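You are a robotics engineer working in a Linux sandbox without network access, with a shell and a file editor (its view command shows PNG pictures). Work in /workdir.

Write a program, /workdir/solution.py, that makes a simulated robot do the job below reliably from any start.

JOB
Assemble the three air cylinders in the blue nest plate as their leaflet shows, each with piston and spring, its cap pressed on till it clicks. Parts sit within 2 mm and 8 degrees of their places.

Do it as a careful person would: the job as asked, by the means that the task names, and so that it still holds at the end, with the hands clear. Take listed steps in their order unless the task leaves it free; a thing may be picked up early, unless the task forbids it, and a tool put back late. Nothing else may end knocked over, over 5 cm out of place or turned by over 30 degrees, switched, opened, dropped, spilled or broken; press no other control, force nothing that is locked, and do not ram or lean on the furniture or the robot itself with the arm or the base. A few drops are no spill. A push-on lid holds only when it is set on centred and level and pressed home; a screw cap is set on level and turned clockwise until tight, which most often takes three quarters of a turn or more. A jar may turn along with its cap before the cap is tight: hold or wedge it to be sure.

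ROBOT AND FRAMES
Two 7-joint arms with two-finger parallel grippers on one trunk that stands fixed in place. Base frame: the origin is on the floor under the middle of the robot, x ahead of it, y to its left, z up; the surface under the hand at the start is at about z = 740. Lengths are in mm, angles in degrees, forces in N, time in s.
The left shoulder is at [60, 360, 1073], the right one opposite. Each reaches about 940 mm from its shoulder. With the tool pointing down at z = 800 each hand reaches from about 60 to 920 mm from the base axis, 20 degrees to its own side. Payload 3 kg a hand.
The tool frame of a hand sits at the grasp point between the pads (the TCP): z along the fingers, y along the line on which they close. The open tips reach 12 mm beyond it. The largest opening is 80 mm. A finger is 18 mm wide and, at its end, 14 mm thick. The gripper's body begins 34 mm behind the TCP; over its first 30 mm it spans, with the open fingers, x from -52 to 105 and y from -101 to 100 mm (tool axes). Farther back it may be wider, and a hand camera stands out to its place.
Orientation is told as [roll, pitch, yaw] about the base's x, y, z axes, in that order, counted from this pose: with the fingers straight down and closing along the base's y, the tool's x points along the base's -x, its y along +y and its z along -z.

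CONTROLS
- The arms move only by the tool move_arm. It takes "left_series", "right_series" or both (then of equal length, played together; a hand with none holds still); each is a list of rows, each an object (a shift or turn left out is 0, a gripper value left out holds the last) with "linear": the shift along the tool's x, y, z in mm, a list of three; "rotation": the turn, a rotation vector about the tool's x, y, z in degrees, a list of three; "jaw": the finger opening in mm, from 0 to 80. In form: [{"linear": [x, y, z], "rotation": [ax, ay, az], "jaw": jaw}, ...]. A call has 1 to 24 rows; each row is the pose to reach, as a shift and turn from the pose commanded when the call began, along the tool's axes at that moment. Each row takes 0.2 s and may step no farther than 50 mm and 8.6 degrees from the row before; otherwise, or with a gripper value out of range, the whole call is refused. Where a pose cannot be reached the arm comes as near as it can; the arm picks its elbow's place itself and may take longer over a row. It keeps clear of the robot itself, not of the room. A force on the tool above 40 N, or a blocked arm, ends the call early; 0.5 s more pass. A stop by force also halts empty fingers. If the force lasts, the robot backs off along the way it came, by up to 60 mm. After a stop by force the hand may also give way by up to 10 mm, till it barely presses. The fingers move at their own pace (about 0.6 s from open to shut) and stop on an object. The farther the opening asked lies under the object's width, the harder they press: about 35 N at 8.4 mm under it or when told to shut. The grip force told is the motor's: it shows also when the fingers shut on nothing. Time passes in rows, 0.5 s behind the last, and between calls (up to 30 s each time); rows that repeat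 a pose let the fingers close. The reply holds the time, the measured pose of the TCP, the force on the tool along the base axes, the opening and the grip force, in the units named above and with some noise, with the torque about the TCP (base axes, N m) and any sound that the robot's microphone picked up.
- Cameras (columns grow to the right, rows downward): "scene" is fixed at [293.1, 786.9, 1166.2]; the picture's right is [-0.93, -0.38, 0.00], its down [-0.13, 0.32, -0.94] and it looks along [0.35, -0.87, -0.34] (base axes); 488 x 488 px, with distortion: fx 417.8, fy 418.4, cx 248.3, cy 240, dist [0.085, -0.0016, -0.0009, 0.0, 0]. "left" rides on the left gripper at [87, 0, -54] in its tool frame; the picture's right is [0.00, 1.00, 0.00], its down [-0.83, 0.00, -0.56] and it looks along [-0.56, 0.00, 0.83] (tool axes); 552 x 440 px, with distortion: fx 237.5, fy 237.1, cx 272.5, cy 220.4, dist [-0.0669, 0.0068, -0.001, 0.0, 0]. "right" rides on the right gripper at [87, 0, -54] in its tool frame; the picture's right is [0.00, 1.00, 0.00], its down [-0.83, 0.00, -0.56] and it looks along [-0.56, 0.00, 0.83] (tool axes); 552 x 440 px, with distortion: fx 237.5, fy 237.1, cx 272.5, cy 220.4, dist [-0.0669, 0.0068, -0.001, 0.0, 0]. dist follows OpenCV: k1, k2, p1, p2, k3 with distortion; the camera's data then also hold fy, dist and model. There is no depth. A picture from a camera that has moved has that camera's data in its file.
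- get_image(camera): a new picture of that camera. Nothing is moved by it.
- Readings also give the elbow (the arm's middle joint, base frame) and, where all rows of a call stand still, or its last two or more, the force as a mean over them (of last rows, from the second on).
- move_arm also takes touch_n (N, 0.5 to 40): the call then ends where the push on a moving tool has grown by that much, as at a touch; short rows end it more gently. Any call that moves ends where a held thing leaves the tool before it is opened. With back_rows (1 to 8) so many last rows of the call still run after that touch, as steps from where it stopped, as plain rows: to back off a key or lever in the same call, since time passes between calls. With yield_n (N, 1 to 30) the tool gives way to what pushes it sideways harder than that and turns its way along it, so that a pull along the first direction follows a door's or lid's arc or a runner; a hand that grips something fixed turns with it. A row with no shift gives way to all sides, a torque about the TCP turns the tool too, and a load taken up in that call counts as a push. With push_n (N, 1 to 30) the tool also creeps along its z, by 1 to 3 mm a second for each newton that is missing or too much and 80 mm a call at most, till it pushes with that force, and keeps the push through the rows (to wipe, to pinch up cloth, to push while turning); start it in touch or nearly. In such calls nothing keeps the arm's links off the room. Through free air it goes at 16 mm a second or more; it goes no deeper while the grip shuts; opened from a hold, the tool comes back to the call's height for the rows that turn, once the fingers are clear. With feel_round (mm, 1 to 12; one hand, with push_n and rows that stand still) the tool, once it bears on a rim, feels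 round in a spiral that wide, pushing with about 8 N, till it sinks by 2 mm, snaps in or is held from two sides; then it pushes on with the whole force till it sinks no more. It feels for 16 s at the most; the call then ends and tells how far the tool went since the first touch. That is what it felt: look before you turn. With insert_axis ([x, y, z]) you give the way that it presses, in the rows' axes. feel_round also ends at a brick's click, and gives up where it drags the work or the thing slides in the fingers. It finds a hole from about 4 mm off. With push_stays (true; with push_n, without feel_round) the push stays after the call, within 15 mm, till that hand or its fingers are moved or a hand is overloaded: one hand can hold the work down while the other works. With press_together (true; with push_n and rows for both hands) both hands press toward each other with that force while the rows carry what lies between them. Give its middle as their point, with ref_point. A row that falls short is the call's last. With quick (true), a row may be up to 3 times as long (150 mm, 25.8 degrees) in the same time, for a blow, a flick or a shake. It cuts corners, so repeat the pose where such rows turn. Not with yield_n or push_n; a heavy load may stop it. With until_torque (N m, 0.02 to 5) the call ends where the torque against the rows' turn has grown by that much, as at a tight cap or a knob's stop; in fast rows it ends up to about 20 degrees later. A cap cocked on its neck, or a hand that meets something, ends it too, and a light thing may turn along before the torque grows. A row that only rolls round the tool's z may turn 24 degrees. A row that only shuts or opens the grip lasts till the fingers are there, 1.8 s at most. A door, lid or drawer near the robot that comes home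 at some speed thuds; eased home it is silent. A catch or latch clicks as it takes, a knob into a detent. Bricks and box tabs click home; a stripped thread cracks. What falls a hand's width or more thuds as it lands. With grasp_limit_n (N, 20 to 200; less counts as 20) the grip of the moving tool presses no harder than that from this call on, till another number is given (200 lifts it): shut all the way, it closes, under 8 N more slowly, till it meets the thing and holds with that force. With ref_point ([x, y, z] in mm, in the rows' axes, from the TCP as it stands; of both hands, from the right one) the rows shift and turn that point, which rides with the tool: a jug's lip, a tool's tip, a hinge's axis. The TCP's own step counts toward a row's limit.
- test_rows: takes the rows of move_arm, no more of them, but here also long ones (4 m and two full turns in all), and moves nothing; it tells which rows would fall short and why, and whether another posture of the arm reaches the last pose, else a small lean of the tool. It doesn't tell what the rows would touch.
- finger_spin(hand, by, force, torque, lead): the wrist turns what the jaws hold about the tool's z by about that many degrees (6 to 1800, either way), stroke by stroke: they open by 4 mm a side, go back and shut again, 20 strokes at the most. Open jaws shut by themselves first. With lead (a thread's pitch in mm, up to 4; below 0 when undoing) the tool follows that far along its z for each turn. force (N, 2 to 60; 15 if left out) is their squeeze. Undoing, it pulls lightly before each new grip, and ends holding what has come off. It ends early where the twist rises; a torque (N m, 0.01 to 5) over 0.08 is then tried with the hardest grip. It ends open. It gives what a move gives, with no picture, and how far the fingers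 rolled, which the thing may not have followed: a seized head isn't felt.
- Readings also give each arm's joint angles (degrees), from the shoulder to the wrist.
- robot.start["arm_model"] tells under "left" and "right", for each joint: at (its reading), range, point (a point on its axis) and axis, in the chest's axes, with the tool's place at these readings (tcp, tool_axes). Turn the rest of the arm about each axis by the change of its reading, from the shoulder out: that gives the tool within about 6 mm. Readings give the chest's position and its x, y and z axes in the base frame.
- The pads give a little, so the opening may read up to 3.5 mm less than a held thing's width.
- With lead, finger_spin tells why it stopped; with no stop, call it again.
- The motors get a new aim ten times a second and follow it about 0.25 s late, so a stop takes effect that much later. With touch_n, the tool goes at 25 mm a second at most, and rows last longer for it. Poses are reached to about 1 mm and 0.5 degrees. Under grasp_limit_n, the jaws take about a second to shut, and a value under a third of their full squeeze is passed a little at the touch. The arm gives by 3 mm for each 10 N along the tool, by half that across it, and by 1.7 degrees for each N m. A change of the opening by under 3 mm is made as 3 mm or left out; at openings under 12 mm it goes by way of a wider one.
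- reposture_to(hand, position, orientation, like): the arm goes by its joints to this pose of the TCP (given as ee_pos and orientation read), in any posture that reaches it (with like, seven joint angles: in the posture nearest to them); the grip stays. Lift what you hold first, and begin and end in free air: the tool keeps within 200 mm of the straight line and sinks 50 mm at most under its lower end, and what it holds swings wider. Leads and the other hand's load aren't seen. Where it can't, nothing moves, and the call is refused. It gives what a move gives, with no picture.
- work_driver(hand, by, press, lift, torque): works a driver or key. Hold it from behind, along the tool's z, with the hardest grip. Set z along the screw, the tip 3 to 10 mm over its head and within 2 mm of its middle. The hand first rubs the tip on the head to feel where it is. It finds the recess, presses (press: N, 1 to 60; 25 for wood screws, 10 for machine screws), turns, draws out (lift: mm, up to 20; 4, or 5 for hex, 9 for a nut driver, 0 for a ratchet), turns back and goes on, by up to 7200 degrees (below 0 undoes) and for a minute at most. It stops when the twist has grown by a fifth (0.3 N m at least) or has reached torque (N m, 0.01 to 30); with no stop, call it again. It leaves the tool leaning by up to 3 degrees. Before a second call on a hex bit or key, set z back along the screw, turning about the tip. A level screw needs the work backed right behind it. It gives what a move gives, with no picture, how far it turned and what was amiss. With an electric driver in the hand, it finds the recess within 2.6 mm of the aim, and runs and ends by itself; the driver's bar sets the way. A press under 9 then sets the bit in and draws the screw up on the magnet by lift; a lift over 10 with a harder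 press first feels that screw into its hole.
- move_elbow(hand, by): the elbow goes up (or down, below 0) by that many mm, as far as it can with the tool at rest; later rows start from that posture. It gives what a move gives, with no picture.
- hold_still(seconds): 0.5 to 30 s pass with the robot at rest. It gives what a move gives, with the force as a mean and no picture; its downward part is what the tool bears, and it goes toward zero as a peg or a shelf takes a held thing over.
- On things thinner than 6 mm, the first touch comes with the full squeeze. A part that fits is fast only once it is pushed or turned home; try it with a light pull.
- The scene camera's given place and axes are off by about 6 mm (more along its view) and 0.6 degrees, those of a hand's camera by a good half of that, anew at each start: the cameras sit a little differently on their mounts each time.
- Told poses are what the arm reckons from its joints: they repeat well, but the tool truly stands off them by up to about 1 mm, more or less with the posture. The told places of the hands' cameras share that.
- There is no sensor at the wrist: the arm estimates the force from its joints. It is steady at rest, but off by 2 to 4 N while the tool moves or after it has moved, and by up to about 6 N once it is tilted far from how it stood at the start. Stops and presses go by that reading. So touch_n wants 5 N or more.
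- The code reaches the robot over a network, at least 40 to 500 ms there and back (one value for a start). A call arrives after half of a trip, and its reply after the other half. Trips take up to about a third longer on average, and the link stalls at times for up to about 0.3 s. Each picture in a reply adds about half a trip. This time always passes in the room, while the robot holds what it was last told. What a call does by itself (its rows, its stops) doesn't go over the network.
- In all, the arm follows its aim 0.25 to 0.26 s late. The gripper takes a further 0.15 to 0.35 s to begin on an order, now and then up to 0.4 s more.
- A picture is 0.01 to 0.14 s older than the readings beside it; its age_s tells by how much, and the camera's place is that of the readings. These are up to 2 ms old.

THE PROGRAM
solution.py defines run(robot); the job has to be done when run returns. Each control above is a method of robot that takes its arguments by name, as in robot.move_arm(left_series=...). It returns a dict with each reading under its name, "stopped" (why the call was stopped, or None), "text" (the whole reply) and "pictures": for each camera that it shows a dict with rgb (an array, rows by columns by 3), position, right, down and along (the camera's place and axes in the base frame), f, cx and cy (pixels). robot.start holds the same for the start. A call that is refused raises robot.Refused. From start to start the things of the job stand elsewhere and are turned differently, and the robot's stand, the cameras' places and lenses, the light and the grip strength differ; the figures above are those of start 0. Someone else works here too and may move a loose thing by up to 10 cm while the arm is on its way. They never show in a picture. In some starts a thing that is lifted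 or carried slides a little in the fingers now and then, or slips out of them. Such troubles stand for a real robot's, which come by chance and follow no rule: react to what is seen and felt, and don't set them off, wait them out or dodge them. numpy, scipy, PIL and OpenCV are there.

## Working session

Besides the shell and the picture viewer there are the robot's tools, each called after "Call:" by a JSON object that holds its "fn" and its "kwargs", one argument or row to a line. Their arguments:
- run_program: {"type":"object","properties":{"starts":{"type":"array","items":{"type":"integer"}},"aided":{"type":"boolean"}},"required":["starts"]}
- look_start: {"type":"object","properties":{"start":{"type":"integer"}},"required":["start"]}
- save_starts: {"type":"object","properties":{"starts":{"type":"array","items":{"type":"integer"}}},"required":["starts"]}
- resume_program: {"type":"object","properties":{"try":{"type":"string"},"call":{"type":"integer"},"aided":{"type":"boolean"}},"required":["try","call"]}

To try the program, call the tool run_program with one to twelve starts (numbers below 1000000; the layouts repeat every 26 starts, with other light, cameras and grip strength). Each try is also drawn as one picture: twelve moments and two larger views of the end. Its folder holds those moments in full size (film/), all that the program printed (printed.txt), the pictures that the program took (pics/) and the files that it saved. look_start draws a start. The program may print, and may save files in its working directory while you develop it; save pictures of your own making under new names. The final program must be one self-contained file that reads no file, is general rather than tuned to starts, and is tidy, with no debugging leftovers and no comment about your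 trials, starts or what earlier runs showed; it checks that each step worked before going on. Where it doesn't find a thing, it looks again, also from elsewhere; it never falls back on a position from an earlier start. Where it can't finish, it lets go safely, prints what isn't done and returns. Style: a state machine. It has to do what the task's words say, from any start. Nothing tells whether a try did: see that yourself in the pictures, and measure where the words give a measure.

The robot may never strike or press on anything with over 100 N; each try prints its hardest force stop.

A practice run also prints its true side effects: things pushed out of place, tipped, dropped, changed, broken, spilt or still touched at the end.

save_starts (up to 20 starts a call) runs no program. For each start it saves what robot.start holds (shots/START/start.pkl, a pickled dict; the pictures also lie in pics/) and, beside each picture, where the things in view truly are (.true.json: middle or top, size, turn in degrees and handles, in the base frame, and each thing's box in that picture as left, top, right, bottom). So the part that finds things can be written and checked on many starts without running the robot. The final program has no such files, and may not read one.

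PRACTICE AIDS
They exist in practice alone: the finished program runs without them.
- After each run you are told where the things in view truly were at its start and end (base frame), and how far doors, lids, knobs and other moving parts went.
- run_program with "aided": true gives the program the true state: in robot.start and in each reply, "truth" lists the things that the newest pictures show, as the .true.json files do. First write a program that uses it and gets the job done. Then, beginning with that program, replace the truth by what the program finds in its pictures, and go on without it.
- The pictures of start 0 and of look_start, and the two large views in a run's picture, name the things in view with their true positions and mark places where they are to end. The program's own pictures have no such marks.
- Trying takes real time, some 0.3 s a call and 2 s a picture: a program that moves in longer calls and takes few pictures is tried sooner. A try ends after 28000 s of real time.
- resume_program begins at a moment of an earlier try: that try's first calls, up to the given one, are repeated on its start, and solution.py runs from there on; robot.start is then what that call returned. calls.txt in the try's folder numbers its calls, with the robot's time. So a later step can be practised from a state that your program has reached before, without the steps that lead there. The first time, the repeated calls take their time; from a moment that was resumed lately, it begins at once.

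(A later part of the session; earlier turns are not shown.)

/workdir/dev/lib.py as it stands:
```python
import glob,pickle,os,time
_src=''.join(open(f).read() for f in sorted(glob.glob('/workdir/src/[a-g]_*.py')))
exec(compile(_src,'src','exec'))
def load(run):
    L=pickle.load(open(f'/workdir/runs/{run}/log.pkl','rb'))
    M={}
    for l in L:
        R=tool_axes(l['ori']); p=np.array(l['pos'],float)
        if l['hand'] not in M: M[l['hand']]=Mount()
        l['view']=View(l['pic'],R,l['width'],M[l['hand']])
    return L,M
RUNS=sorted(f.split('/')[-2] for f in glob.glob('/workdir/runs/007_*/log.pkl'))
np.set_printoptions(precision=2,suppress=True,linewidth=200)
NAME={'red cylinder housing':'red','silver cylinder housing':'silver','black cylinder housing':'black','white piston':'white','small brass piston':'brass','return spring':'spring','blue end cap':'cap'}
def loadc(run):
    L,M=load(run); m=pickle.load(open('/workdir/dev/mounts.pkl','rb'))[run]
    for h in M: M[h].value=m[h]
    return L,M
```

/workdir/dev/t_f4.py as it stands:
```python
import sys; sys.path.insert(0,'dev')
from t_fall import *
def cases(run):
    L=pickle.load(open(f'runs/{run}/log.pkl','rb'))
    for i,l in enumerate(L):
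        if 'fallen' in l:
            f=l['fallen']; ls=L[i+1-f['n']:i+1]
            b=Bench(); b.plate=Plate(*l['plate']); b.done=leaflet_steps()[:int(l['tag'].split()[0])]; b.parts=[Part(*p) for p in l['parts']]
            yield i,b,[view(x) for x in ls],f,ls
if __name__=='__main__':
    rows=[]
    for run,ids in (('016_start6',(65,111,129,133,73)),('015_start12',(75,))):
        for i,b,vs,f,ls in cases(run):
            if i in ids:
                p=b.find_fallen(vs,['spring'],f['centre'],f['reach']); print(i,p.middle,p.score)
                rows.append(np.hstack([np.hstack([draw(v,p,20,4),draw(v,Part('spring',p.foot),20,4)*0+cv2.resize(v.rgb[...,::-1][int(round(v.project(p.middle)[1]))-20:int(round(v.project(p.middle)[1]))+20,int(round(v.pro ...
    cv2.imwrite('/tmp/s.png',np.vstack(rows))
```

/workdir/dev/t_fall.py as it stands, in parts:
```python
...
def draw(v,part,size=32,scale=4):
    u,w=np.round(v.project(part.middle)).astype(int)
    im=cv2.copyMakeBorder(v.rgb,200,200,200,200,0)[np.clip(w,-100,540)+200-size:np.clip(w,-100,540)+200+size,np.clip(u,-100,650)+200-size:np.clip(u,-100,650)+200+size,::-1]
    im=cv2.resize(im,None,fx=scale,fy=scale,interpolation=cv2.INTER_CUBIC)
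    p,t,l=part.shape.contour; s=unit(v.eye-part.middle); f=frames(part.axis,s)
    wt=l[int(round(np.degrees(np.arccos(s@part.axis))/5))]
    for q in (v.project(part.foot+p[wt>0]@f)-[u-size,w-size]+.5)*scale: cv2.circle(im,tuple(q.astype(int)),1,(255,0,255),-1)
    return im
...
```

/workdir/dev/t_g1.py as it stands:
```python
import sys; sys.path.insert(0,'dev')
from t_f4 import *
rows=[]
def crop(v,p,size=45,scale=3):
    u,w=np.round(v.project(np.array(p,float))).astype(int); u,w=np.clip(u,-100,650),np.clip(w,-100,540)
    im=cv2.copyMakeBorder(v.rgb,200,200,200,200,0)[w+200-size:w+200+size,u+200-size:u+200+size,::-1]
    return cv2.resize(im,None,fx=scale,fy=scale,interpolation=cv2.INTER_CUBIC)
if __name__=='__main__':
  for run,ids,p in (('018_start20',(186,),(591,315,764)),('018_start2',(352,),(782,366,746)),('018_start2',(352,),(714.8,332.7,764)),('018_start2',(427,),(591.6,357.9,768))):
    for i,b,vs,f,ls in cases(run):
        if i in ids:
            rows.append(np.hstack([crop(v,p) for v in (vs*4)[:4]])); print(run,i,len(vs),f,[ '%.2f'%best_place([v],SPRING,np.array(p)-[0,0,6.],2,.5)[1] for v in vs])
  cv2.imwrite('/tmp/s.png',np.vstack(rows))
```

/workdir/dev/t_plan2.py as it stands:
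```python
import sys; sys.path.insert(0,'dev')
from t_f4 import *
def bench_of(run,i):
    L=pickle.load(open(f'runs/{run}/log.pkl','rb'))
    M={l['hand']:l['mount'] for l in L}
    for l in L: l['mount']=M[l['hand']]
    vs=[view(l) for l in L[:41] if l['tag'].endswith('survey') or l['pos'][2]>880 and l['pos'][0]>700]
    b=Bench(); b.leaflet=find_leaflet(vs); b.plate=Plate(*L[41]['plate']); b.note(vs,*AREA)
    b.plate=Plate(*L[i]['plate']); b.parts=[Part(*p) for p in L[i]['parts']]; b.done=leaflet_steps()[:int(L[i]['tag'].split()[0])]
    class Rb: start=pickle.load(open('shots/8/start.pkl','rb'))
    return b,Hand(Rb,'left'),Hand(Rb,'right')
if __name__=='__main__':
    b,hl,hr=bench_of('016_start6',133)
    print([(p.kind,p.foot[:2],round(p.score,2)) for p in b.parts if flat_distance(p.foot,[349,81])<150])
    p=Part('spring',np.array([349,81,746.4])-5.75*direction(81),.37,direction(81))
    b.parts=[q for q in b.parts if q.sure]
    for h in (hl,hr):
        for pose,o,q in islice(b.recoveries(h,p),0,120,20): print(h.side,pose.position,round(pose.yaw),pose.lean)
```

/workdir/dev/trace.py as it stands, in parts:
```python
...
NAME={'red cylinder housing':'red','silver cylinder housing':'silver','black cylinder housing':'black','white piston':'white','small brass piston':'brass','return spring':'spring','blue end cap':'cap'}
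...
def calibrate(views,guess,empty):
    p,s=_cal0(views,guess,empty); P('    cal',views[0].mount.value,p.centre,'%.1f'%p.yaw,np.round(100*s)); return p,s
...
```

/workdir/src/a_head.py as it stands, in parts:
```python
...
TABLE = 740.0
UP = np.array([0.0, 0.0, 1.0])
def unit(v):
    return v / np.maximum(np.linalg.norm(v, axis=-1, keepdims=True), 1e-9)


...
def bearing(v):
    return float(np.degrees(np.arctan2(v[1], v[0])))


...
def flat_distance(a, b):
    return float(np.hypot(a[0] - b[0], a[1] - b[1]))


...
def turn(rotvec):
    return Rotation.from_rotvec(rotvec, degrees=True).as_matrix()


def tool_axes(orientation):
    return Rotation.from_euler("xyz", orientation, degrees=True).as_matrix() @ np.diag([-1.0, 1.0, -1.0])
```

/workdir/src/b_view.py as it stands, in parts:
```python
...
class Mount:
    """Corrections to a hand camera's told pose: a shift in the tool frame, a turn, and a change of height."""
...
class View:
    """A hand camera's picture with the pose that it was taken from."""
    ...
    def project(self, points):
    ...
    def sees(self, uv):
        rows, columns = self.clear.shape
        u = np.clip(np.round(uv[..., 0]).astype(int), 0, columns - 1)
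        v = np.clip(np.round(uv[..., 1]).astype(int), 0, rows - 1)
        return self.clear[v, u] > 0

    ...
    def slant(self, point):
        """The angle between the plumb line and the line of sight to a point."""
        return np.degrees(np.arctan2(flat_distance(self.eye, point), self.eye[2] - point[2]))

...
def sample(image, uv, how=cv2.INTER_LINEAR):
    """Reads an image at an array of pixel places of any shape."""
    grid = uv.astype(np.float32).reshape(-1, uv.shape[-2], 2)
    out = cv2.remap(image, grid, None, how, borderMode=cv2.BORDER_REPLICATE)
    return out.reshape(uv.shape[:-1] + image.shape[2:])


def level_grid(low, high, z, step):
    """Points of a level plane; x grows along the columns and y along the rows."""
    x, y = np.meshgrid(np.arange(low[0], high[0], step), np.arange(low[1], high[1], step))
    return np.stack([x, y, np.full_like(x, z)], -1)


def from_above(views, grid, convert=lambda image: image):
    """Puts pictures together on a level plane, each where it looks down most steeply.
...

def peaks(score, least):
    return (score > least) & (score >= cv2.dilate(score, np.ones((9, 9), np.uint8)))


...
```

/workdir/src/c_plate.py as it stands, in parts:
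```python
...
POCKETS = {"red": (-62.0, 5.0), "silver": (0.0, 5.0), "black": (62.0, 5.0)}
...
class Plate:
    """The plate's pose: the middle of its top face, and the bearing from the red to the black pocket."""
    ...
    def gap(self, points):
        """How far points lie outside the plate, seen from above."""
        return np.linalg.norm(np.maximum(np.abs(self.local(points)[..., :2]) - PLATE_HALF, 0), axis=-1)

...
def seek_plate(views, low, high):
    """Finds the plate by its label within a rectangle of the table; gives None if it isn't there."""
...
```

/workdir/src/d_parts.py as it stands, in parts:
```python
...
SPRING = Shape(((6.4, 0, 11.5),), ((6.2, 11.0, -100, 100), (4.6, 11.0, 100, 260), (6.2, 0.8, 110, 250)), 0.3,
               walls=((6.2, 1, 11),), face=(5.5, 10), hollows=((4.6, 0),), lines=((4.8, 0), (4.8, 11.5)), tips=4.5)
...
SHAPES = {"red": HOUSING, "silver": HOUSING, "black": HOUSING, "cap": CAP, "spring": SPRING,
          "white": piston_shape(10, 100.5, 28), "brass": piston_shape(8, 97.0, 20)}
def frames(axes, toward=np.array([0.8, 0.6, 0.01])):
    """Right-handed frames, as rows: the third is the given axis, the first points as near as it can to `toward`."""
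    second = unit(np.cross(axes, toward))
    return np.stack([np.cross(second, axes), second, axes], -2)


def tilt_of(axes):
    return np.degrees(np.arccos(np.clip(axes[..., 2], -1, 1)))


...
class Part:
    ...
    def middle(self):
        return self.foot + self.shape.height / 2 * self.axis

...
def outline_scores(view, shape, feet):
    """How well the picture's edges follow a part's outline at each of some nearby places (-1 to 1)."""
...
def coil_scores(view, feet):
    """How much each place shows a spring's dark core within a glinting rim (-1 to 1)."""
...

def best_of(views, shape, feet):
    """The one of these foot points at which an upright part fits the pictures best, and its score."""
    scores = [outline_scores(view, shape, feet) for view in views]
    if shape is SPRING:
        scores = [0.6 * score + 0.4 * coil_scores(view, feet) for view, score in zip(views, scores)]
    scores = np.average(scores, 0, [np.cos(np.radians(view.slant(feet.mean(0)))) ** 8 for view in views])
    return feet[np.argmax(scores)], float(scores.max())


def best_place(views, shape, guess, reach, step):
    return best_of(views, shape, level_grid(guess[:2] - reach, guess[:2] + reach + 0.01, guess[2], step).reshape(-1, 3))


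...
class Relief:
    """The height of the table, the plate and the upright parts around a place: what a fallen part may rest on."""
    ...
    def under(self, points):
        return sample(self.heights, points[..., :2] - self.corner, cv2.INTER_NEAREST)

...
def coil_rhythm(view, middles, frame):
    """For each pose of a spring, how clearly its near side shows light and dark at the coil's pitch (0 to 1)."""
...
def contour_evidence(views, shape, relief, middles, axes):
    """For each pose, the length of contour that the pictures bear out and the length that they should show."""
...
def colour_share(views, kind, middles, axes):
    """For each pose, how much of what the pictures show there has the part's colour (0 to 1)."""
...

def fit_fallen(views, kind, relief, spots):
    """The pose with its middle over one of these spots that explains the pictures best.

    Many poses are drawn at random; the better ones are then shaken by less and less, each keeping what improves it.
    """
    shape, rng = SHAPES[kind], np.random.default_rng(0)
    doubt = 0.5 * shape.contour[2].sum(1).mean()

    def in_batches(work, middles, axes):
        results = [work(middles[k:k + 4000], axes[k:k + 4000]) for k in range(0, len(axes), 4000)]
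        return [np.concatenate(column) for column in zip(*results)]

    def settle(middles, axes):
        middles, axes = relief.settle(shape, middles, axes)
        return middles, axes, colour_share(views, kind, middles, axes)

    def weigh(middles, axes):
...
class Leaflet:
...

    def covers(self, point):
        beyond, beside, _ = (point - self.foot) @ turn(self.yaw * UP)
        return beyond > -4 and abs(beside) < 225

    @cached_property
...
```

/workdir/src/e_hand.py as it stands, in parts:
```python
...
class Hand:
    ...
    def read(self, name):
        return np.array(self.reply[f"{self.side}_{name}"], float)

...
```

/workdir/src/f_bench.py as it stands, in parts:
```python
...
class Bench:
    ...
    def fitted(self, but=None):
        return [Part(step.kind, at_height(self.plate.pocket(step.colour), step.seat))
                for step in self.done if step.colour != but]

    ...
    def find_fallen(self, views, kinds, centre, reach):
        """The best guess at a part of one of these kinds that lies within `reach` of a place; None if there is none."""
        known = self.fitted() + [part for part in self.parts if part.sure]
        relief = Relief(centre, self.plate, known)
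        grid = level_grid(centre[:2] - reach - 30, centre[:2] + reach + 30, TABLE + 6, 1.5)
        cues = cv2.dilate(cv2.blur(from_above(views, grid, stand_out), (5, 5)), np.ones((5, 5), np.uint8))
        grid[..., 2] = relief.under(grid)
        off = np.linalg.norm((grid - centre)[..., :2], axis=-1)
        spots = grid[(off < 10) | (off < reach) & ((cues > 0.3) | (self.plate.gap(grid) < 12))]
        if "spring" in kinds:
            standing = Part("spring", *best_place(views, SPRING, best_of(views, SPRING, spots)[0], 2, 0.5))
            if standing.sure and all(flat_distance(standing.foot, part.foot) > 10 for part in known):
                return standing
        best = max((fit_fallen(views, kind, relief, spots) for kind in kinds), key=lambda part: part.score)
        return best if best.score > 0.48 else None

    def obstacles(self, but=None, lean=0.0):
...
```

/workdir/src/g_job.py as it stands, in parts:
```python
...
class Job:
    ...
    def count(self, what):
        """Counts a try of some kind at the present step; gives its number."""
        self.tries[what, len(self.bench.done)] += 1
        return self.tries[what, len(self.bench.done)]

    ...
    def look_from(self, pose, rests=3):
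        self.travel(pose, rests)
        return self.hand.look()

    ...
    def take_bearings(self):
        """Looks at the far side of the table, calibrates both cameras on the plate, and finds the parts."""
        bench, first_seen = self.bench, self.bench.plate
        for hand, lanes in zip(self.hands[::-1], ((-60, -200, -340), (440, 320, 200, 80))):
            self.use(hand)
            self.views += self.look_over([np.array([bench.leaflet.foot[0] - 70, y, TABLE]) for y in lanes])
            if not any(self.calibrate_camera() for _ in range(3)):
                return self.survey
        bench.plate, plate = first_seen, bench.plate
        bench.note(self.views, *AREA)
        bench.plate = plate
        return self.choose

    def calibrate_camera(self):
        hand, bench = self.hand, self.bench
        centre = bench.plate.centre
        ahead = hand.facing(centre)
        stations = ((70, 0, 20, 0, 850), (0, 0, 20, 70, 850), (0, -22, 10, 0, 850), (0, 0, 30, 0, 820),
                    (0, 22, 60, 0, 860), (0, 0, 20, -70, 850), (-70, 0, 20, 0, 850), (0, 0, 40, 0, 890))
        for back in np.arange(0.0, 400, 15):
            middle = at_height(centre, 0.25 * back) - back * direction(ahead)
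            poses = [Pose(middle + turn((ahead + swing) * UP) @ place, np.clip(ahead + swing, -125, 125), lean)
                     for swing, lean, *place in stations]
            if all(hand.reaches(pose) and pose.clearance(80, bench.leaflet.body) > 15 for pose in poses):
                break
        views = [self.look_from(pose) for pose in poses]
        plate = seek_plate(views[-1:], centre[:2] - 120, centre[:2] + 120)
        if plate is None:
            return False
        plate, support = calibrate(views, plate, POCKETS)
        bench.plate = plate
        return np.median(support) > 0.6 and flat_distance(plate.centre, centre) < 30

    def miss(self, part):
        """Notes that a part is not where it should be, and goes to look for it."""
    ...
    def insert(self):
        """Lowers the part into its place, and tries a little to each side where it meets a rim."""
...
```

View /tmp/s.png

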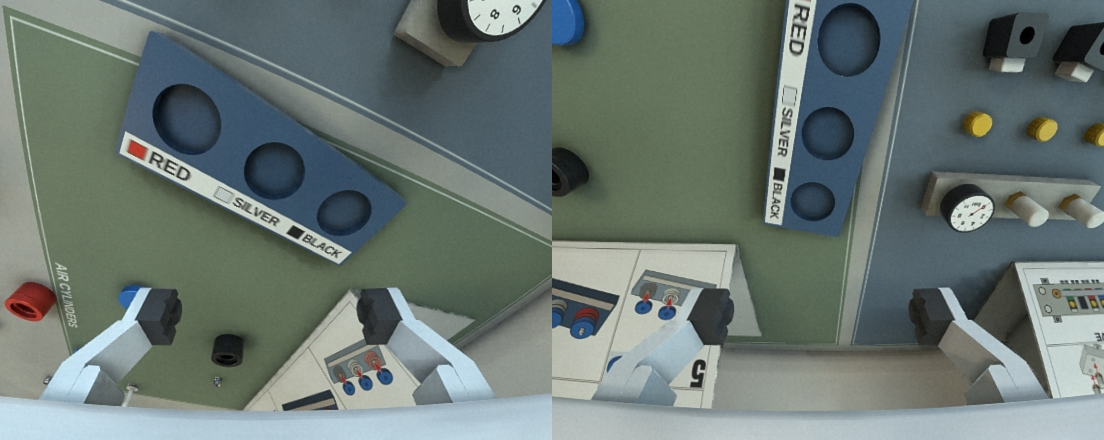

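```bash
cd /workdir; cp -r src /tmp/src_before_ctx5; python3 - <<'E'
import re
def sub(f,a,b,n=1):
    s=open(f).read(); assert s.count(a)>=1,(f,a); assert n==0 or s.count(a)==n,(f,a,s.count(a)); open(f,'w').write(s.replace(a,b))
g='src/g_job.py'; f='src/f_bench.py'; d='src/d_parts.py'; b='src/b_view.py'
sub(g,'''        views = [self.look_from(pose) for pose in poses]
        plate = seek_plate(views[-1:], centre[:2] - 120, centre[:2] + 120)
        if plate is None:
            return False
        plate, support = calibrate(views, plate, POCKETS)
        bench.plate = plate
        return np.median(support) > 0.6 and flat_distance(plate.centre, centre) < 30
''','''        views = [self.look_from(pose) for pose in poses]
        for guess in filter(None, (seek_plate(views, centre[:2] - 120, centre[:2] + 120), bench.plate)):
            plate, support = calibrate(views, guess, POCKETS)
            if np.median(support) > 0.7:
                bench.plate = plate
                return flat_distance(plate.centre, centre) < 30
        hand.mount.value = np.zeros(7)
        return False
''')
sub(g,'for _ in range(3)):','for _ in range(4)):')
sub(b,'''def peaks(score, least):''','''def lies_flat(views, grid):
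    """Where on a surface the pictures show the same fine pattern from all sides, as they do of print."""
    details, seen = [], 0
    for view in views:
        uv = view.project(grid)
        light = np.log(sample(view.smooth, uv).mean(-1) + 25)
        details.append((cv2.GaussianBlur(light, (0, 0), 0.5) - cv2.GaussianBlur(light, (0, 0), 2)) * view.sees(uv))
        seen += view.sees(uv)
    own = np.sum(np.square(details), 0)
    return cv2.blur(np.sum(details, 0) ** 2 - own, (9, 9)) > 0.5 * cv2.blur(own * (seen - 1.0), (9, 9)) + 1e-6


def peaks(score, least):''')
sub(d,'''    def covers(self, point):
        beyond, beside, _ = (point - self.foot) @ turn(self.yaw * UP)
        return beyond > -4 and abs(beside) < 225
''','''    def covers(self, points):
        local = (points - self.foot) @ turn(self.yaw * UP)
        return (local[..., 0] > -4) & (np.abs(local[..., 1]) < 225)
''')
E
cat > dev/t_cal2.py <<'E'
import sys; sys.path.insert(0,'dev')
from t_plan2 import *
for run in sorted(os.listdir('runs')):
    if run<'014' or not os.path.exists(f'runs/{run}/log.pkl'): continue
    L=pickle.load(open(f'runs/{run}/log.pkl','rb'))
    ids=[i for i,l in enumerate(L[:130]) if l['tag'].endswith('take_bearings') and abs(l['ori'][1]-22)<2]
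    for i in ids:
        ls=L[i-2:i+6]; m=Mount(); vs=[View(l['pic'],tool_axes(l['ori']),l['width'],m) for l in ls]
        c=Plate(*ls[0]['plate']); out=[]
        for g in (seek_plate(vs,c.centre[:2]-120,c.centre[:2]+120),c):
            if g is None: out.append(None); continue
            p,s=calibrate(vs,g,POCKETS); out.append((g.centre[:2].round(),p.centre[:2].round(1),round(np.median(s),2)))
        print(run,i,ls[0]['hand'],*out,flush=True)
E
time python3 dev/t_cal2.py 2>&1 | sed 's/array//g; s/np.float64//g'
```

```text
014_start15 23 right (([692., 177.]), ([692.4, 177.3]), (0.98)) (([692., 174.]), ([692.4, 177.2]), (0.98))
014_start15 35 left (([692., 174.]), ([692.1, 177.7]), (0.98)) (([692., 177.]), ([692.1, 177.7]), (0.98))
014_start5 23 right (([578., 192.]), ([578.8, 190.1]), (0.99)) (([581., 189.]), ([578.9, 190.1]), (0.99))
014_start5 35 left (([582., 190.]), ([577.8, 190.9]), (0.99)) (([579., 190.]), ([577.8, 190.9]), (0.99))
015_start0 23 right (([ 647., -234.]), ([ 646.3, -232.2]), (0.97)) (([ 644., -234.]), ([ 646.3, -232.2]), (0.97))
015_start0 35 left (([ 646., -232.]), ([ 647. , -231.9]), (0.98)) (([ 646., -232.]), ([ 647. , -231.9]), (0.98))
015_start12 23 right (([548.,  78.]), ([547.2,  73.9]), (0.98)) (([548.,  75.]), ([547.2,  73.9]), (0.98))
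015_start12 35 left (([547.,  80.]), ([547.1,  75.2]), (0.98)) (([547.,  74.]), ([547.1,  75.2]), (0.98))
015_start16 23 right (([398., 129.]), ([398.9, 122.7]), (0.0)) (([437., 162.]), ([442.6, 163.6]), (0.0))
015_start16 31 right (([400., 127.]), ([395.6, 131.3]), (0.96)) (([421.,  49.]), ([419.3,  43.3]), (0.08))
015_start16 39 right (([402., 131.]), ([395.5, 131.2]), (0.98)) (([396., 131.]), ([395.5, 131.2]), (0.98))
015_start16 51 left (([392., 131.]), ([396.5, 131.4]), (0.99)) (([395., 131.]), ([396.5, 131.4]), (0.99))
015_start2 23 right (([656., 387.]), ([659. , 377.1]), (0.9)) (([659., 375.]), ([661.9, 374.1]), (0.89))
015_start2 35 left (([656., 377.]), ([658.2, 376.8]), (0.99)) (([659., 377.]), ([658.2, 376.8]), (0.99))
016_start20 23 right (([560., 255.]), ([557.9, 254. ]), (0.98)) (([560., 255.]), ([557.9, 254. ]), (0.98))
016_start20 35 left (([558., 251.]), ([557.5, 254.3]), (0.97)) (([558., 254.]), ([557.5, 254.3]), (0.97))
016_start6 23 right (([596., 210.]), ([595.2, 210.6]), (0.97)) (([593., 207.]), ([595.2, 210.6]), (0.97))
016_start6 35 left (([595., 208.]), ([594.8, 210.3]), (0.98)) (([595., 211.]), ([594.8, 210.3]), (0.98))
018_start12 23 right (([548.,  78.]), ([547.3,  73.8]), (0.98)) (([548.,  75.]), ([547.3,  73.8]), (0.98))
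018_start12 35 left (([547.,  80.]), ([547. ,  75.2]), (0.98)) (([547.,  74.]), ([547. ,  75.2]), (0.98))
018_start16 23 right (([440., 159.]), ([436.5, 160.3]), (0.98)) (([437., 162.]), ([436.5, 160.3]), (0.98))
018_start16 35 left (([436., 160.]), ([437.5, 160.4]), (0.99)) (([436., 160.]), ([437.5, 160.4]), (0.99))
018_start2 23 right (([656., 387.]), ([658.5, 377.5]), (0.89)) (([656., 375.]), ([660.7, 374.8]), (0.0))
018_start2 35 left (([659., 374.]), ([658.2, 376.8]), (0.99)) (([659., 377.]), ([658.2, 376.8]), (0.99))
018_start2 43 left (([659., 375.]), ([658.3, 376.7]), (0.99)) (([779., 387.]), ([778.9, 389.9]), (0.25))
018_start2 51 left (([824., 394.]), ([827.4, 397.3]), (0.25)) (([842., 442.]), ([835.2, 439.4]), (0.0))
018_start2 80 right (([659., 384.]), ([658.7, 377.4]), (0.91)) (([665., 375.]), ([660.9, 374.9]), (0.0))
018_start2 92 left (([656., 377.]), ([658.4, 376.9]), (0.99)) (([659., 377.]), ([658.4, 376.9]), (0.99))
018_start20 23 right (([560., 255.]), ([558.2, 254.3]), (0.98)) (([560., 255.]), ([558.2, 254.3]), (0.98))
018_start20 35 left (([558., 251.]), ([557.4, 254.5]), (0.98)) (([558., 254.]), ([557.4, 254.5]), (0.98))
real	1m6.458s
user	1m22.986s
sys	0m3.060s
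```

```bash
cd /workdir; cat > dev/t_st.py <<'E'
import sys; sys.path.insert(0,'dev')
from t_plan2 import *
def spring_scores(view,feet): return 0.6*outline_scores(view,SPRING,feet)+0.4*coil_scores(view,feet)
runs=sys.argv[1:]
for run in runs:
    b0,_,_=bench_of(run,45)
    for i,b,vs,f,ls in cases(run):
        if f['reach']<20: continue
        b.leaflet=b0.leaflet
        centre,reach=f['centre'],f['reach']
        known = b.fitted() + [part for part in b.parts if part.sure]
        relief = Relief(centre, b.plate, known)
        grid = level_grid(centre[:2] - reach - 30, centre[:2] + reach + 30, TABLE + 6, 1.5)
        cues = cv2.dilate(cv2.blur(from_above(vs, grid, stand_out), (5, 5)), np.ones((5, 5), np.uint8))
        grid[..., 2] = relief.under(grid)
        off = np.linalg.norm((grid - centre)[..., :2], axis=-1)
        m=(off < 10) | (off < reach) & ((cues > 0.3) | (b.plate.gap(grid) < 12))
        m&=~b.leaflet.covers(grid)
        for p in known: m&=np.linalg.norm((grid-p.foot)[...,:2],axis=-1)>10
        flat=lies_flat(vs,grid)
        tr={tuple(t['centre']):t for l in ls for t in l['truth'] or [] if NAME.get(t['name'])=='spring' and flat_distance(t['centre'],centre)<reach}
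        tr=[(c,t['tilt']) for c,t in tr.items() if all(flat_distance(c,p.foot)>6 for p in known)]
        out=[]
        for name,mask in (('old',m),('two',m&~flat)):
            spots=grid[mask]
            if not len(spots): continue
            if name=='old': ft,s=best_place(vs,SPRING,best_of(vs,SPRING,spots)[0],2,.5)
            else:
                def two(feet):
                    sc=np.sort([spring_scores(v,feet) for v in vs],0)[-2:].mean(0); return feet[sc.argmax()],sc.max()
                g=two(spots)[0]; ft,s=two(level_grid(g[:2]-2,g[:2]+2.01,g[2],.5).reshape(-1,3))
            hit=[t for c,t in tr if flat_distance(c,ft)<4]
            out.append('%s %s %.2f %s'%(name,ft.round().astype(int),s,'TRUE%d'%hit[0] if hit else 'false'))
        print(run,i,f['kinds'],*out,'|',tr,flush=True)
E
(python3 dev/t_st.py 018_start12 018_start2 015_start12 015_start0 > /tmp/o1.txt 2>&1 &  python3 dev/t_st.py 018_start16 018_start20 016_start6 016_start20 015_start16 015_start2 > /tmp/o2.txt 2>&1; wait); cat /tmp/o1.txt /tmp/o2.txt | sed 's/\.0//g; s/_start/_/' | cut -c1-170
```

```text
018_12 62 ['silver'] old [577 115 758] 0.37 false two [566  58 758] 0.32 false | []
018_12 96 ['spring'] old [570  -7 758] 0.25 false two [571  -6 758] 0.32 false | []
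018_12 100 ['spring'] old [574 116 758] 0.52 false two [531  70 771] 0.25 false | []
018_12 104 ['spring'] old [573 118 758] 0.45 false two [584 115 740] 0.41 false | []
018_12 114 ['spring', 'white'] old [492 207 740] 0.13 false two [445 240 740] -06 false | []
018_12 118 ['spring', 'white'] old [434 116 740] 0.75 TRUE0 two [434 116 740] 0.79 TRUE0 | [((433, 114, 746), 0)]
018_12 187 ['white'] old [656 407 740] 03 false | []
018_12 191 ['white'] old [493 142 740] 0.26 false two [467  62 740] 0.13 false | []
018_12 195 ['white'] old [ 739 -124  740] 0.18 false two [ 731 -113  740] 02 false | []
018_12 199 ['white'] old [572 116 758] 0.46 false two [583 115 740] 0.41 false | []
018_12 203 ['white'] old [574 116 758] 0.50 false two [539  26 771] 0.32 false | []
018_12 207 ['white'] old [569  -7 758] 0.27 false two [529  11 771] 0.32 false | []
018_12 231 ['brass'] old [573  -6 758] 0.43 false two [541  25 771] 0.27 false | []
018_12 265 ['spring'] old [581 -18 758] 0.88 TRUE0 two [581 -18 758] 0.89 TRUE0 | [((581, -17, 764), 0)]
018_12 282 ['spring'] old [581 -16 758] 0.81 TRUE0 two [581 -16 758] 0.86 TRUE0 | [((580, -15, 764), 0)]
018_12 352 ['spring'] old [581 119 758] 0.81 TRUE0 two [581 118 758] 0.84 TRUE0 | [((580, 118, 764), 0)]
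018_12 401 ['cap'] old [575 128 758] 0.23 false two [543  86 771] 0.30 false | []
018_12 409 ['cap'] old [574 128 758] 0.31 false two [573 128 758] 0.34 false | []
018_12 417 ['cap'] old [571  -6 758] 0.32 false two [572  21 758] 0.28 false | []
018_12 421 ['cap'] old [497 118 740] 0.31 false two [534  89 775] 0.28 false | []
018_2 116 ['silver'] old [782 278 740] 0.18 false two [782 278 740] 0.23 false | []
018_2 120 ['silver'] old [692 341 758] 0.38 false two [693 385 758] 0.28 false | []
018_2 140 ['cap'] old [578 188 740] 0.24 false two [578 187 740] 0.26 false | []
018_2 165 ['white'] old [650 492 740] 0.33 false two [649 493 740] 0.37 false | []
018_2 178 ['white'] old [647 512 740] 0.28 false two [649 511 740] 0.32 false | []
018_2 191 ['white'] old [648 512 740] 0.29 false two [648 512 740] 0.31 false | []
018_2 206 ['white'] old [442 216 740] 0.20 false two [441 215 740] 0.30 false | []
018_2 234 ['brass'] old [733 336 758] 0.34 false two [763 375 740] 0.26 false | []
018_2 249 ['brass'] old [547 266 740] 0.23 false two [541 255 740] 0.33 false | []
018_2 264 ['brass'] old [441 223 740] 0.21 false two [441 224 740] 0.28 false | []
018_2 280 ['brass'] old [554 269 740] 0.21 false two [548 258 740] 0.31 false | []
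018_2 295 ['brass'] old [394 234 740] 0.23 false two [394 234 740] 0.29 false | []
018_2 319 ['spring'] old [650 396 775] 0.61 TRUE0 two [650 397 775] 0.72 TRUE0 | [((651, 396, 781), 0)]
018_2 348 ['spring'] old [733 336 758] 0.35 false two [776 367 740] 0.37 false | [((782, 366, 746), 90)]
018_2 399 ['spring'] old [728 339 758] 0.24 false two [776 367 740] 0.33 false | [((782, 366, 746), 90)]
018_2 407 ['spring'] old [693 342 758] 0.43 false two [662 393 771] 0.34 false | [((782, 366, 746), 90)]
018_2 411 ['spring'] old [783 279 740] 0.18 false | []
018_2 415 ['spring'] old [784 254 740] 0.13 false two [784 218 740] 0.19 false | []
018_2 423 ['spring'] old [692 341 758] 0.36 false two [721 381 771] 0.34 false | []
015_12 63 ['white', 'spring'] old [575 115 758] 0.27 false two [579 130 758] 0.27 false | []
015_12 71 ['white', 'spring'] old [574 116 758] 0.53 false two [584 118 740] 0.33 false | []
015_12 79 ['white', 'spring'] old [573 115 758] 0.46 false two [584 114 740] 0.41 false | []
015_12 131 ['white'] old [609 258 740] 0.21 false two [608 257 740] 0.30 false | []
015_12 146 ['white'] old [434 203 740] 0.19 false two [434 202 740] 0.24 false | []
015_12 161 ['white', 'spring'] old [378 178 740] 0.20 false two [377 178 740] 0.27 false | []
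015_12 176 ['spring', 'white'] old [438 227 740] 0.17 false two [439 228 740] 0.21 false | []
015_12 191 ['spring', 'white'] old [378 178 740] 0.17 false two [378 178 740] 0.24 false | []
015_12 206 ['spring', 'white'] old [437 228 740] 0.17 false two [437 227 740] 0.23 false | []
015_12 221 ['white'] old [391 178 740] 0.19 false two [391 178 740] 0.26 false | []
015_12 236 ['white', 'spring'] old [438 241 740] 0.17 false two [438 241 740] 0.22 false | []
015_12 251 ['spring', 'white'] old [387 183 740] 0.20 false two [387 183 740] 0.25 false | []
015_12 266 ['spring', 'white'] old [437 244 740] 0.16 false two [437 243 740] 0.21 false | []
015_12 281 ['white'] old [403 183 740] 0.18 false two [408 196 740] 0.25 false | []
015_0 89 ['brass', 'spring'] old [639 -25 740] 0.20 false two [655 -56 740] 0.25 false | []
018_16 65 ['silver'] old [459 132 758] 0.18 false two [468 150 758] 0.28 false | []
018_16 93 ['white'] old [573 117 740] 0.24 false two [574 119 740] 0.35 false | []
018_16 121 ['brass'] old [441  65 740] 0.17 false two [451  73 740] 0.23 false | []
018_16 136 ['brass'] old [628 204 740] 0.19 false two [621 194 740] 0.30 false | []
018_16 167 ['spring'] old [515 186 758] 0.83 TRUE0 two [515 186 758] 0.88 TRUE0 | [((515, 187, 764), 0)]
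018_16 251 ['cap'] old [481 151 758] 0.20 false two [445 142 775] 0.28 false | []
018_20 59 ['silver'] old [593 288 758] 0.47 false two [574 229 758] 0.34 false | []
018_20 87 ['white'] old [568 167 758] 0.32 false two [579 178 758] 0.31 false | []
018_20 115 ['brass'] old [661 288 740] 0.12 false two [660 287 740] 0.21 false | []
018_20 130 ['brass'] old [409 168 740] 0.20 false two [410 181 740] 0.27 false | []
018_20 154 ['spring'] old [567 167 758] 0.35 false two [584 180 740] 0.33 false | [((594, 178, 746), 90)]
018_20 182 ['spring'] old [697 243 740] -03 false two [696 243 740] -02 false | []
018_20 186 ['spring'] old [591 315 758] 0.54 TRUE0 two [592 315 758] 0.59 TRUE0 | [((591, 315, 764), 0)]
018_20 190 ['spring'] old [590 290 758] 0.48 false two [602 290 740] 0.34 false | []
018_20 194 ['spring'] old [564 170 758] 0.30 false two [541 250 771] 0.31 false | []
018_20 240 ['spring'] old [488 494 740] 0.19 false | []
018_20 244 ['spring'] old [591 316 758] 0.54 TRUE0 two [592 316 758] 0.58 TRUE0 | [((591, 315, 764), 0)]
018_20 248 ['spring'] old [700 529 740] 0.19 false two [699 530 740] 0.22 false | []
018_20 252 ['spring'] old [591 290 758] 0.47 false two [549 243 771] 0.28 false | []
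018_20 256 ['spring'] old [564 168 758] 0.29 false two [529 189 771] 0.29 false | []
018_20 275 ['cap'] old [595 288 758] 0.50 false two [564 257 771] 0.34 false | []
016_6 51 ['spring'] old [ 603 -130  740] 0.75 TRUE0 two [ 603 -130  740] 0.79 TRUE0 | [((559, -164, 746), 0), ((603, -130, 746), 0)]
016_6 65 ['spring'] old [ 368 -149  740] 0.27 TRUE90 two [ 368 -149  740] 0.30 TRUE90 | [((366, -149, 746), 90)]
016_6 69 ['spring'] old [419 -75 740] 0.70 TRUE0 two [419 -75 740] 0.76 TRUE0 | [((420, -75, 746), 0)]
016_6 83 ['spring'] old [437  38 740] -03 false two [436  39 740] 03 false | []
016_6 97 ['spring'] old [417  41 740] -01 false two [434  50 740] 07 false | []
016_6 111 ['spring'] old [ 367 -149  740] 0.27 TRUE90 two [ 367 -149  740] 0.32 TRUE90 | [((366, -149, 746), 90)]
016_6 115 ['spring'] old [367 -22 740] -01 false two [349 -30 740] 04 false | []
016_6 129 ['spring'] old [351  80 740] 0.24 TRUE90 two [352  80 740] 0.30 TRUE90 | [((349, 81, 746), 90)]
016_20 51 ['spring'] old [352 277 740] 0.76 TRUE0 two [352 277 740] 0.84 TRUE0 | [((352, 277, 746), 0)]
015_16 90 ['white'] old [665 201 740] 0.29 false two [666 200 740] 0.32 false | []
015_2 77 ['white'] old [495 164 740] 0.30 false | []
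015_2 81 ['white'] old [494 143 740] 0.25 false two [393  61 740] 0.22 false | []
015_2 85 ['white'] old [396  60 740] 0.16 false two [385  51 740] 0.26 false | []
015_2 111 ['white'] old [598  46 740] 0.23 false two [598  46 740] 0.36 false | []
015_2 126 ['white'] old [414 196 740] 0.28 false two [427 192 740] 0.29 false | []
015_2 146 ['brass'] old [602 112 740] 0.24 false two [594 117 740] 0.31 false | []
015_2 161 ['brass'] old [426 271 740] 0.18 false two [426 271 740] 0.28 false | []
015_2 176 ['brass'] old [424 195 740] 0.13 false two [412 198 740] 0.23 false | []
015_2 191 ['brass'] old [433 268 740] 0.14 false two [432 268 740] 0.21 false | []
015_2 206 ['brass'] old [408 189 740] 0.14 false two [417 179 740] 0.25 false | []
015_2 220 ['brass'] old [485 204 740] 0.13 false two [424 256 740] 0.24 false | []
015_2 235 ['brass'] old [389 200 740] 0.14 false two [389 200 740] 0.24 false | []
015_2 250 ['brass'] old [426 272 740] 0.19 false two [425 270 740] 0.30 false | []
015_2 265 ['brass'] old [417 183 740] 0.13 false two [411 197 740] 0.24 false | []
015_2 280 ['brass'] old [437 272 740] 0.13 false two [435 261 740] 0.22 false | []
```

```bash
cd /workdir; python3 - <<'E'
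def sub(f,a,b,n=1):
    s=open(f).read(); assert s.count(a)>=1,(f,a); assert n==0 or s.count(a)==n,(f,a,s.count(a)); open(f,'w').write(s.replace(a,b))
g='src/g_job.py'; f='src/f_bench.py'; d='src/d_parts.py'; b='src/b_view.py'
sub(d,'''def best_of(views, shape, feet):
    """The one of these foot points at which an upright part fits the pictures best, and its score."""
    scores = [outline_scores(view, shape, feet) for view in views]
    if shape is SPRING:
        scores = [0.6 * score + 0.4 * coil_scores(view, feet) for view, score in zip(views, scores)]
    scores = np.average(scores, 0, [np.cos(np.radians(view.slant(feet.mean(0)))) ** 8 for view in views])
    return feet[np.argmax(scores)], float(scores.max())


def best_place(views, shape, guess, reach, step):
    return best_of(views, shape, level_grid(guess[:2] - reach, guess[:2] + reach + 0.01, guess[2], step).reshape(-1, 3))
''','''def upright_scores(view, shape, feet):
    scores = outline_scores(view, shape, feet)
    return 0.6 * scores + 0.4 * coil_scores(view, feet) if shape is SPRING else scores


def places_around(guess, reach, step):
    return level_grid(guess[:2] - reach, guess[:2] + reach + 0.01, guess[2], step).reshape(-1, 3)


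def best_place(views, shape, guess, reach, step):
    """The foot point near a guess at which an upright part fits the pictures best, and its score."""
    feet = places_around(guess, reach, step)
    scores = np.average([upright_scores(view, shape, feet) for view in views], 0,
                        [np.cos(np.radians(view.slant(guess))) ** 8 for view in views])
    return feet[np.argmax(scores)], float(scores.max())
''')
sub(d,'''def fit_fallen(views, kind, relief, spots):
    """The pose with its middle over one of these spots that explains the pictures best.

    Many poses are drawn at random; the better ones are then shaken by less and less, each keeping what improves it.
    """
    shape, rng = SHAPES[kind], np.random.default_rng(0)
''','''def fit_standing_spring(views, spots):
    """The spring that stands on one of these spots, by the two pictures that show it best."""
    for _ in range(2):
        scores = np.sort([upright_scores(view, SPRING, spots) for view in views], 0)[-2:].mean(0)
        foot = spots[np.argmax(scores)]
        spots = places_around(foot, 2, 0.5)
    return Part("spring", foot, scores.max())


def fit_fallen(views, kind, relief, grid, likely, possible):
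    """The pose that explains the pictures best; two masks of a grid tell where its middle may be.

    Many likely poses are drawn at random. The better ones are then shaken by less and less, and each keeps
    what improves it.
    """
    shape, spots, rng = SHAPES[kind], grid[likely & possible], np.random.default_rng(0)
''')
sub(d,'''        return middles, axes, colour_share(views, kind, middles, axes)
''','''        cells = (middles - grid[0, 0])[:, :2] / (grid[1, 1] - grid[0, 0])[:2]
        allowed = sample(possible.astype(np.uint8), cells, cv2.INTER_NEAREST)
        return middles, axes, colour_share(views, kind, middles, axes) * allowed
''')
sub(f,'''        spots = grid[(off < 10) | (off < reach) & ((cues > 0.3) | (self.plate.gap(grid) < 12))]
        if "spring" in kinds:
            standing = Part("spring", *best_place(views, SPRING, best_of(views, SPRING, spots)[0], 2, 0.5))
            if standing.sure and all(flat_distance(standing.foot, part.foot) > 10 for part in known):
                return standing
        best = max((fit_fallen(views, kind, relief, spots) for kind in kinds), key=lambda part: part.score)
        return best if best.score > 0.48 else None
''','''        likely = (off < 10) | (off < reach) & ((cues > 0.3) | (self.plate.gap(grid) < 12))
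        possible = {kind: ~self.leaflet.covers(grid) for kind in kinds}
        if "spring" in kinds:
            possible["spring"] &= ~lies_flat(views, grid)
            for part in known:
                possible["spring"] &= np.linalg.norm((grid - part.foot)[..., :2], axis=-1) > 9
        kinds = [kind for kind in kinds if np.any(likely & possible[kind])]
        if "spring" in kinds:
            standing = fit_standing_spring(views, grid[likely & possible["spring"]])
            if standing.score > 0.5:
                return standing
        fits = [fit_fallen(views, kind, relief, grid, likely, possible[kind]) for kind in kinds]
        return max((part for part in fits if part.score > 0.48), key=lambda part: part.score, default=None)
''')
E
cat > dev/t_st2.py <<'E'
import sys; sys.path.insert(0,'dev')
from t_plan2 import *
import lib
_f=lib.fit_fallen; LAST=[]
def ff(*a):
    p=_f(*a); LAST.append(p); return p
lib.fit_fallen=ff
for run in sys.argv[1:]:
    b0,_,_=bench_of(run,45)
    for i,b,vs,f,ls in cases(run):
        b.leaflet=b0.leaflet
        known = b.fitted() + [part for part in b.parts if part.sure]
        centre,reach=f['centre'],f['reach']
        if not('spring' in f['kinds'] or b.plate.gap(centre)<30) : continue
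        tr={tuple(t['centre']):t for l in ls for t in l['truth'] or [] if NAME.get(t['name'])=='spring' and flat_distance(t['centre'],centre)<reach}
        tr=[(c,t['tilt']) for c,t in tr.items() if all(flat_distance(c,p.foot)>6 for p in known)]
        LAST.clear(); p=b.find_fallen(vs,['spring'],centre,reach); q=p or (LAST and LAST[0])
        print(run,i,reach,f['kinds'],'FOUND' if p else '',*((q.middle.round().astype(int),round(tilt_of(q.axis)),'%.2f'%q.score) if q else ()),tr,flush=True)
E
time (python3 dev/t_st2.py 018_start12 018_start2 015_start0 > /tmp/o1.txt 2>&1 &  python3 dev/t_st2.py 018_start16 018_start20 016_start6 016_start20 015_start12 > /tmp/o2.txt 2>&1; wait); cat /tmp/o1.txt /tmp/o2.txt | sed 's/\.0\([,)]\)/\1/g; s/_start/_/' | cut -c1-170
```

```text
018_12 62 65 ['silver']  [564  58 764] 5 0.47 []
018_12 66 14 ['silver'] FOUND [564  57 764] 0 0.53 []
018_12 96 65 ['spring']  [537  62 781] 68 0.39 []
018_12 100 65 ['spring']  [561  74 785] 64 0.32 []
018_12 104 65 ['spring']  [561  84 785] 60 0.27 []
018_12 114 65 ['spring', 'white']  [429 253 746] 180 0.00 []
018_12 118 65 ['spring', 'white'] FOUND [434 116 746] 0 0.79 [((433, 114, 746), 0)]
018_12 122 14 ['spring'] FOUND [434 116 746] 0 0.78 [((433, 114, 746), 0)]
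018_12 199 65 ['white']  [561  88 786] 65 0.27 []
018_12 203 65 ['white']  [558  73 783] 110 0.31 []
018_12 207 65 ['white']  [569  12 767] 111 0.42 []
018_12 211 14 ['white']  [572   2 764] 90 0.28 []
018_12 231 65 ['brass']  [545  84 791] 126 0.32 []
018_12 235 14 ['brass']  [582 135 766] 102 0.32 []
018_12 265 65 ['spring'] FOUND [581 -18 764] 0 0.89 [((581, -17, 764), 0)]
018_12 269 14 ['spring']  [580 -45 746] 90 0.19 []
018_12 282 65 ['spring'] FOUND [581 -16 764] 0 0.86 [((580, -15, 764), 0)]
018_12 286 14 ['spring'] FOUND [581 -16 764] 0 0.87 [((580, -15, 764), 0)]
018_12 352 65 ['spring'] FOUND [581 118 764] 0 0.84 [((580, 118, 764), 0)]
018_12 356 14 ['spring'] FOUND [581 119 764] 0 0.86 [((580, 118, 764), 0)]
018_12 401 65 ['cap']  [548  82 783] 92 0.35 []
018_12 405 14 ['cap']  [571 101 764] 0 0.04 []
018_12 409 65 ['cap']  [539  97 780] 60 0.31 []
018_12 413 14 ['cap']  [571 100 764] 0 0.02 []
018_12 417 65 ['cap'] FOUND [539  66 791] 117 0.48 []
018_12 421 65 ['cap']  [562  78 784] 116 0.32 []
018_12 425 14 ['cap']  [571 100 764] 0 0.02 []
018_2 120 65 ['silver']  [615 421 766] 120 0.47 []
018_2 124 14 ['silver'] FOUND [695 383 764] 171 0.58 []
018_2 238 14 ['brass']  [772 378 746] 90 0.21 []
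018_2 319 65 ['spring'] FOUND [650 397 781] 0 0.72 [((651, 396, 781), 0)]
018_2 323 14 ['spring'] FOUND [650 396 781] 0 0.76 [((651, 396, 781), 0)]
018_2 348 65 ['spring']  [780 364 746] 90 0.43 [((782, 366, 746), 90)]
018_2 352 14 ['spring']  [723 360 786] 83 0.46 []
018_2 399 65 ['spring']  [729 366 782] 83 0.43 [((782, 366, 746), 90)]
018_2 403 14 ['spring']  [724 352 783] 104 0.45 []
018_2 407 65 ['spring']  [727 359 784] 114 0.40 [((782, 366, 746), 90)]
018_2 411 65 ['spring']  []
018_2 415 65 ['spring']  [785 262 746] 90 0.18 []
018_2 419 14 ['spring']  []
018_2 423 65 ['spring']  [700 378 780] 73 0.40 []
018_2 427 14 ['spring']  [604 346 763] 75 0.33 []
015_0 89 65 ['brass', 'spring']  [653 -59 746] 180 0.22 []
018_16 69 14 ['silver'] FOUND [466 152 764] 9 0.60 []
018_16 167 65 ['spring'] FOUND [515 186 764] 0 0.88 [((515, 187, 764), 0)]
018_16 171 14 ['spring'] FOUND [515 186 764] 0 0.96 [((515, 187, 764), 0)]
018_16 251 65 ['cap']  [450 158 781] 73 0.44 []
018_16 255 14 ['cap']  [480 152 764] 4 0.10 []
018_20 59 65 ['silver']  [574 228 764] 0 0.48 []
018_20 63 14 ['silver']  [574 228 764] 0 0.47 []
018_20 87 65 ['white']  [582 179 763] 26 0.33 []
018_20 91 14 ['white']  [582 179 765] 152 0.36 []
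018_20 154 65 ['spring'] FOUND [593 179 746] 90 0.62 [((594, 178, 746), 90)]
018_20 158 14 ['spring'] FOUND [593 179 746] 90 0.69 [((594, 178, 746), 90)]
018_20 182 65 ['spring']  [707 251 746] 90 0.10 []
018_20 186 65 ['spring'] FOUND [592 315 764] 0 0.59 [((591, 315, 764), 0)]
018_20 190 65 ['spring']  [567 191 774] 67 0.32 []
018_20 194 65 ['spring']  [567 190 765] 89 0.46 []
018_20 240 65 ['spring']  []
018_20 244 65 ['spring'] FOUND [592 316 764] 0 0.58 [((591, 315, 764), 0)]
018_20 248 65 ['spring']  [697 539 746] 0 0.23 []
018_20 252 65 ['spring']  [574 307 781] 95 0.35 []
018_20 256 65 ['spring']  [567 190 764] 91 0.45 []
018_20 275 65 ['cap']  [558 248 794] 116 0.37 []
018_20 279 14 ['cap']  [579 220 764] 0 0.09 []
016_6 51 65 ['spring'] FOUND [ 603 -130  746] 0 0.79 [((559, -164, 746), 0), ((603, -130, 746), 0)]
016_6 55 14 ['spring'] FOUND [ 603 -130  746] 0 0.85 [((603, -130, 746), 0)]
016_6 65 65 ['spring'] FOUND [ 365 -150  746] 90 0.62 [((366, -149, 746), 90)]
016_6 69 65 ['spring'] FOUND [419 -75 746] 0 0.76 [((420, -75, 746), 0)]
016_6 73 14 ['spring'] FOUND [420 -75 746] 0 0.78 [((420, -75, 746), 0)]
016_6 83 65 ['spring']  [419  39 746] 90 0.15 []
016_6 87 14 ['spring']  [419  40 746] 90 0.17 []
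016_6 97 65 ['spring']  [433  41 746] 90 0.00 []
016_6 101 14 ['spring']  [416  46 746] 90 0.18 []
016_6 111 65 ['spring'] FOUND [ 365 -150  746] 90 0.75 [((366, -149, 746), 90)]
016_6 115 65 ['spring']  [351 -34 746] 90 0.17 []
016_6 119 14 ['spring']  [355 -36 746] 90 0.20 []
016_6 129 65 ['spring'] FOUND [349  80 746] 90 0.74 [((349, 81, 746), 90)]
016_6 133 14 ['spring'] FOUND [349  81 746] 90 0.80 [((349, 81, 746), 90)]
016_20 51 65 ['spring'] FOUND [352 277 746] 0 0.84 [((352, 277, 746), 0)]
016_20 55 14 ['spring'] FOUND [351 278 746] 0 0.81 [((352, 277, 746), 0)]
015_12 63 65 ['white', 'spring']  [583 139 765] 92 0.38 []
015_12 71 65 ['white', 'spring']  [534 132 782] 40 0.36 []
015_12 75 14 ['spring']  [554 135 783] 109 0.39 []
015_12 79 65 ['white', 'spring']  [553 133 781] 108 0.33 []
015_12 83 14 ['white']  [556  75 780] 66 0.37 []
015_12 161 65 ['white', 'spring']  [366 175 746] 90 0.23 []
015_12 176 65 ['spring', 'white']  [428 220 746] 90 0.25 []
015_12 191 65 ['spring', 'white']  [369 180 746] 90 0.25 []
015_12 206 65 ['spring', 'white']  [428 230 746] 90 0.25 []
015_12 236 65 ['white', 'spring']  [428 239 746] 90 0.25 []
015_12 251 65 ['spring', 'white']  [384 197 746] 90 0.26 []
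015_12 266 65 ['spring', 'white']  [430 255 746] 90 0.25 []
real	3m7.396s
user	5m36.303s
sys	0m5.946s
```

```bash
cd /workdir; cat > /tmp/a.py <<'E'
import sys; sys.path.insert(0,'dev')
from t_plan2 import *
from t_g1 import crop
rows=[]
for run,ids,pt in (('018_start2',(348,399),(782,366,746)),('018_start20',(154,),(594,178,746))):
  b0,_,_=bench_of(run,45)
  for i,b,vs,f,ls in cases(run):
    if i in ids:
        b.leaflet=b0.leaflet
        print(i,[(l['pos'].round().tolist(),l['ori'][2].round(),np.linalg.norm(v.eye-pt).round()) for l,v in zip(ls,vs)])
        rel=Relief(f['centre'],b.plate,b.fitted())
        grid=level_grid(np.array(pt[:2])-30,np.array(pt[:2])+30,740,1.5); m=np.linalg.norm((grid-pt)[...,:2],axis=-1)<5
        p=fit_fallen(vs,'spring',rel,grid,m,m|True); print(p.middle,bearing(p.axis),p.score)
        for v in vs:
            fr=frames(p.axis[None],unit(v.eye-p.middle)[None]); print('  rhythm',coil_rhythm(v,p.middle[None],fr),np.divide(*contour_evidence([v],SPRING,rel,p.middle[None],p.axis[None])),colour_share([v,v],'spring',p.middle[None],p.axis[None]))
        rows.append(np.hstack([np.hstack([crop(v,pt,20,4),draw(v,p,20,4)]) for v in vs]))
cv2.imwrite('/tmp/s.png',np.vstack(rows))
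E
python3 /tmp/a.py
```

```text
348 [([802.0, 361.0, 851.0], np.float64(-10.0), np.float64(174.0)), ([813.0, 360.0, 875.0], np.float64(-10.0), np.float64(193.0)), ([794.0, 364.0, 831.0], np.float64(0.0), np.float64(159.0)), ([803.0, 365.0, 851.0], np.float64(0.0), np.float64(174.0))]
[778.68 362.69 746.4 ] 10.366764130723817 0.45049270110594664
  rhythm [0.72] [0.51] [1.]
  rhythm [0.91] [0.71] [1.]
  rhythm [0.3] [0.25] [1.]
  rhythm [0.47] [0.34] [1.]
399 [([803.0, 364.0, 850.0], np.float64(0.0), np.float64(173.0)), ([812.0, 360.0, 875.0], np.float64(-10.0), np.float64(192.0)), ([793.0, 364.0, 830.0], np.float64(0.0), np.float64(158.0)), ([802.0, 364.0, 850.0], np.float64(0.0), np.float64(173.0))]
[782.36 368.75 746.4 ] 159.645901341029 0.4277227478173046
  rhythm [0.41] [0.35] [1.]
  rhythm [0.6] [0.51] [1.]
  rhythm [0.54] [0.44] [1.]
  rhythm [0.58] [0.48] [1.]
154 [([596.0, 151.0, 831.0], np.float64(-98.0), np.float64(146.0)), ([648.0, 139.0, 831.0], np.float64(-38.0), np.float64(134.0)), ([609.0, 179.0, 831.0], np.float64(2.0), np.float64(151.0)), ([613.0, 202.0, 831.0], np.float64(62.0), np.float64(144.0))]
[593.19 178.39 746.4 ] 170.60810093761293 0.6194965190200052
  rhythm [0.7] [0.67] [1.]
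  rhythm [1.] [0.93] [1.]
  rhythm [0.06] [0.22] [1.]
  rhythm [0.62] [0.63] [1.]
```

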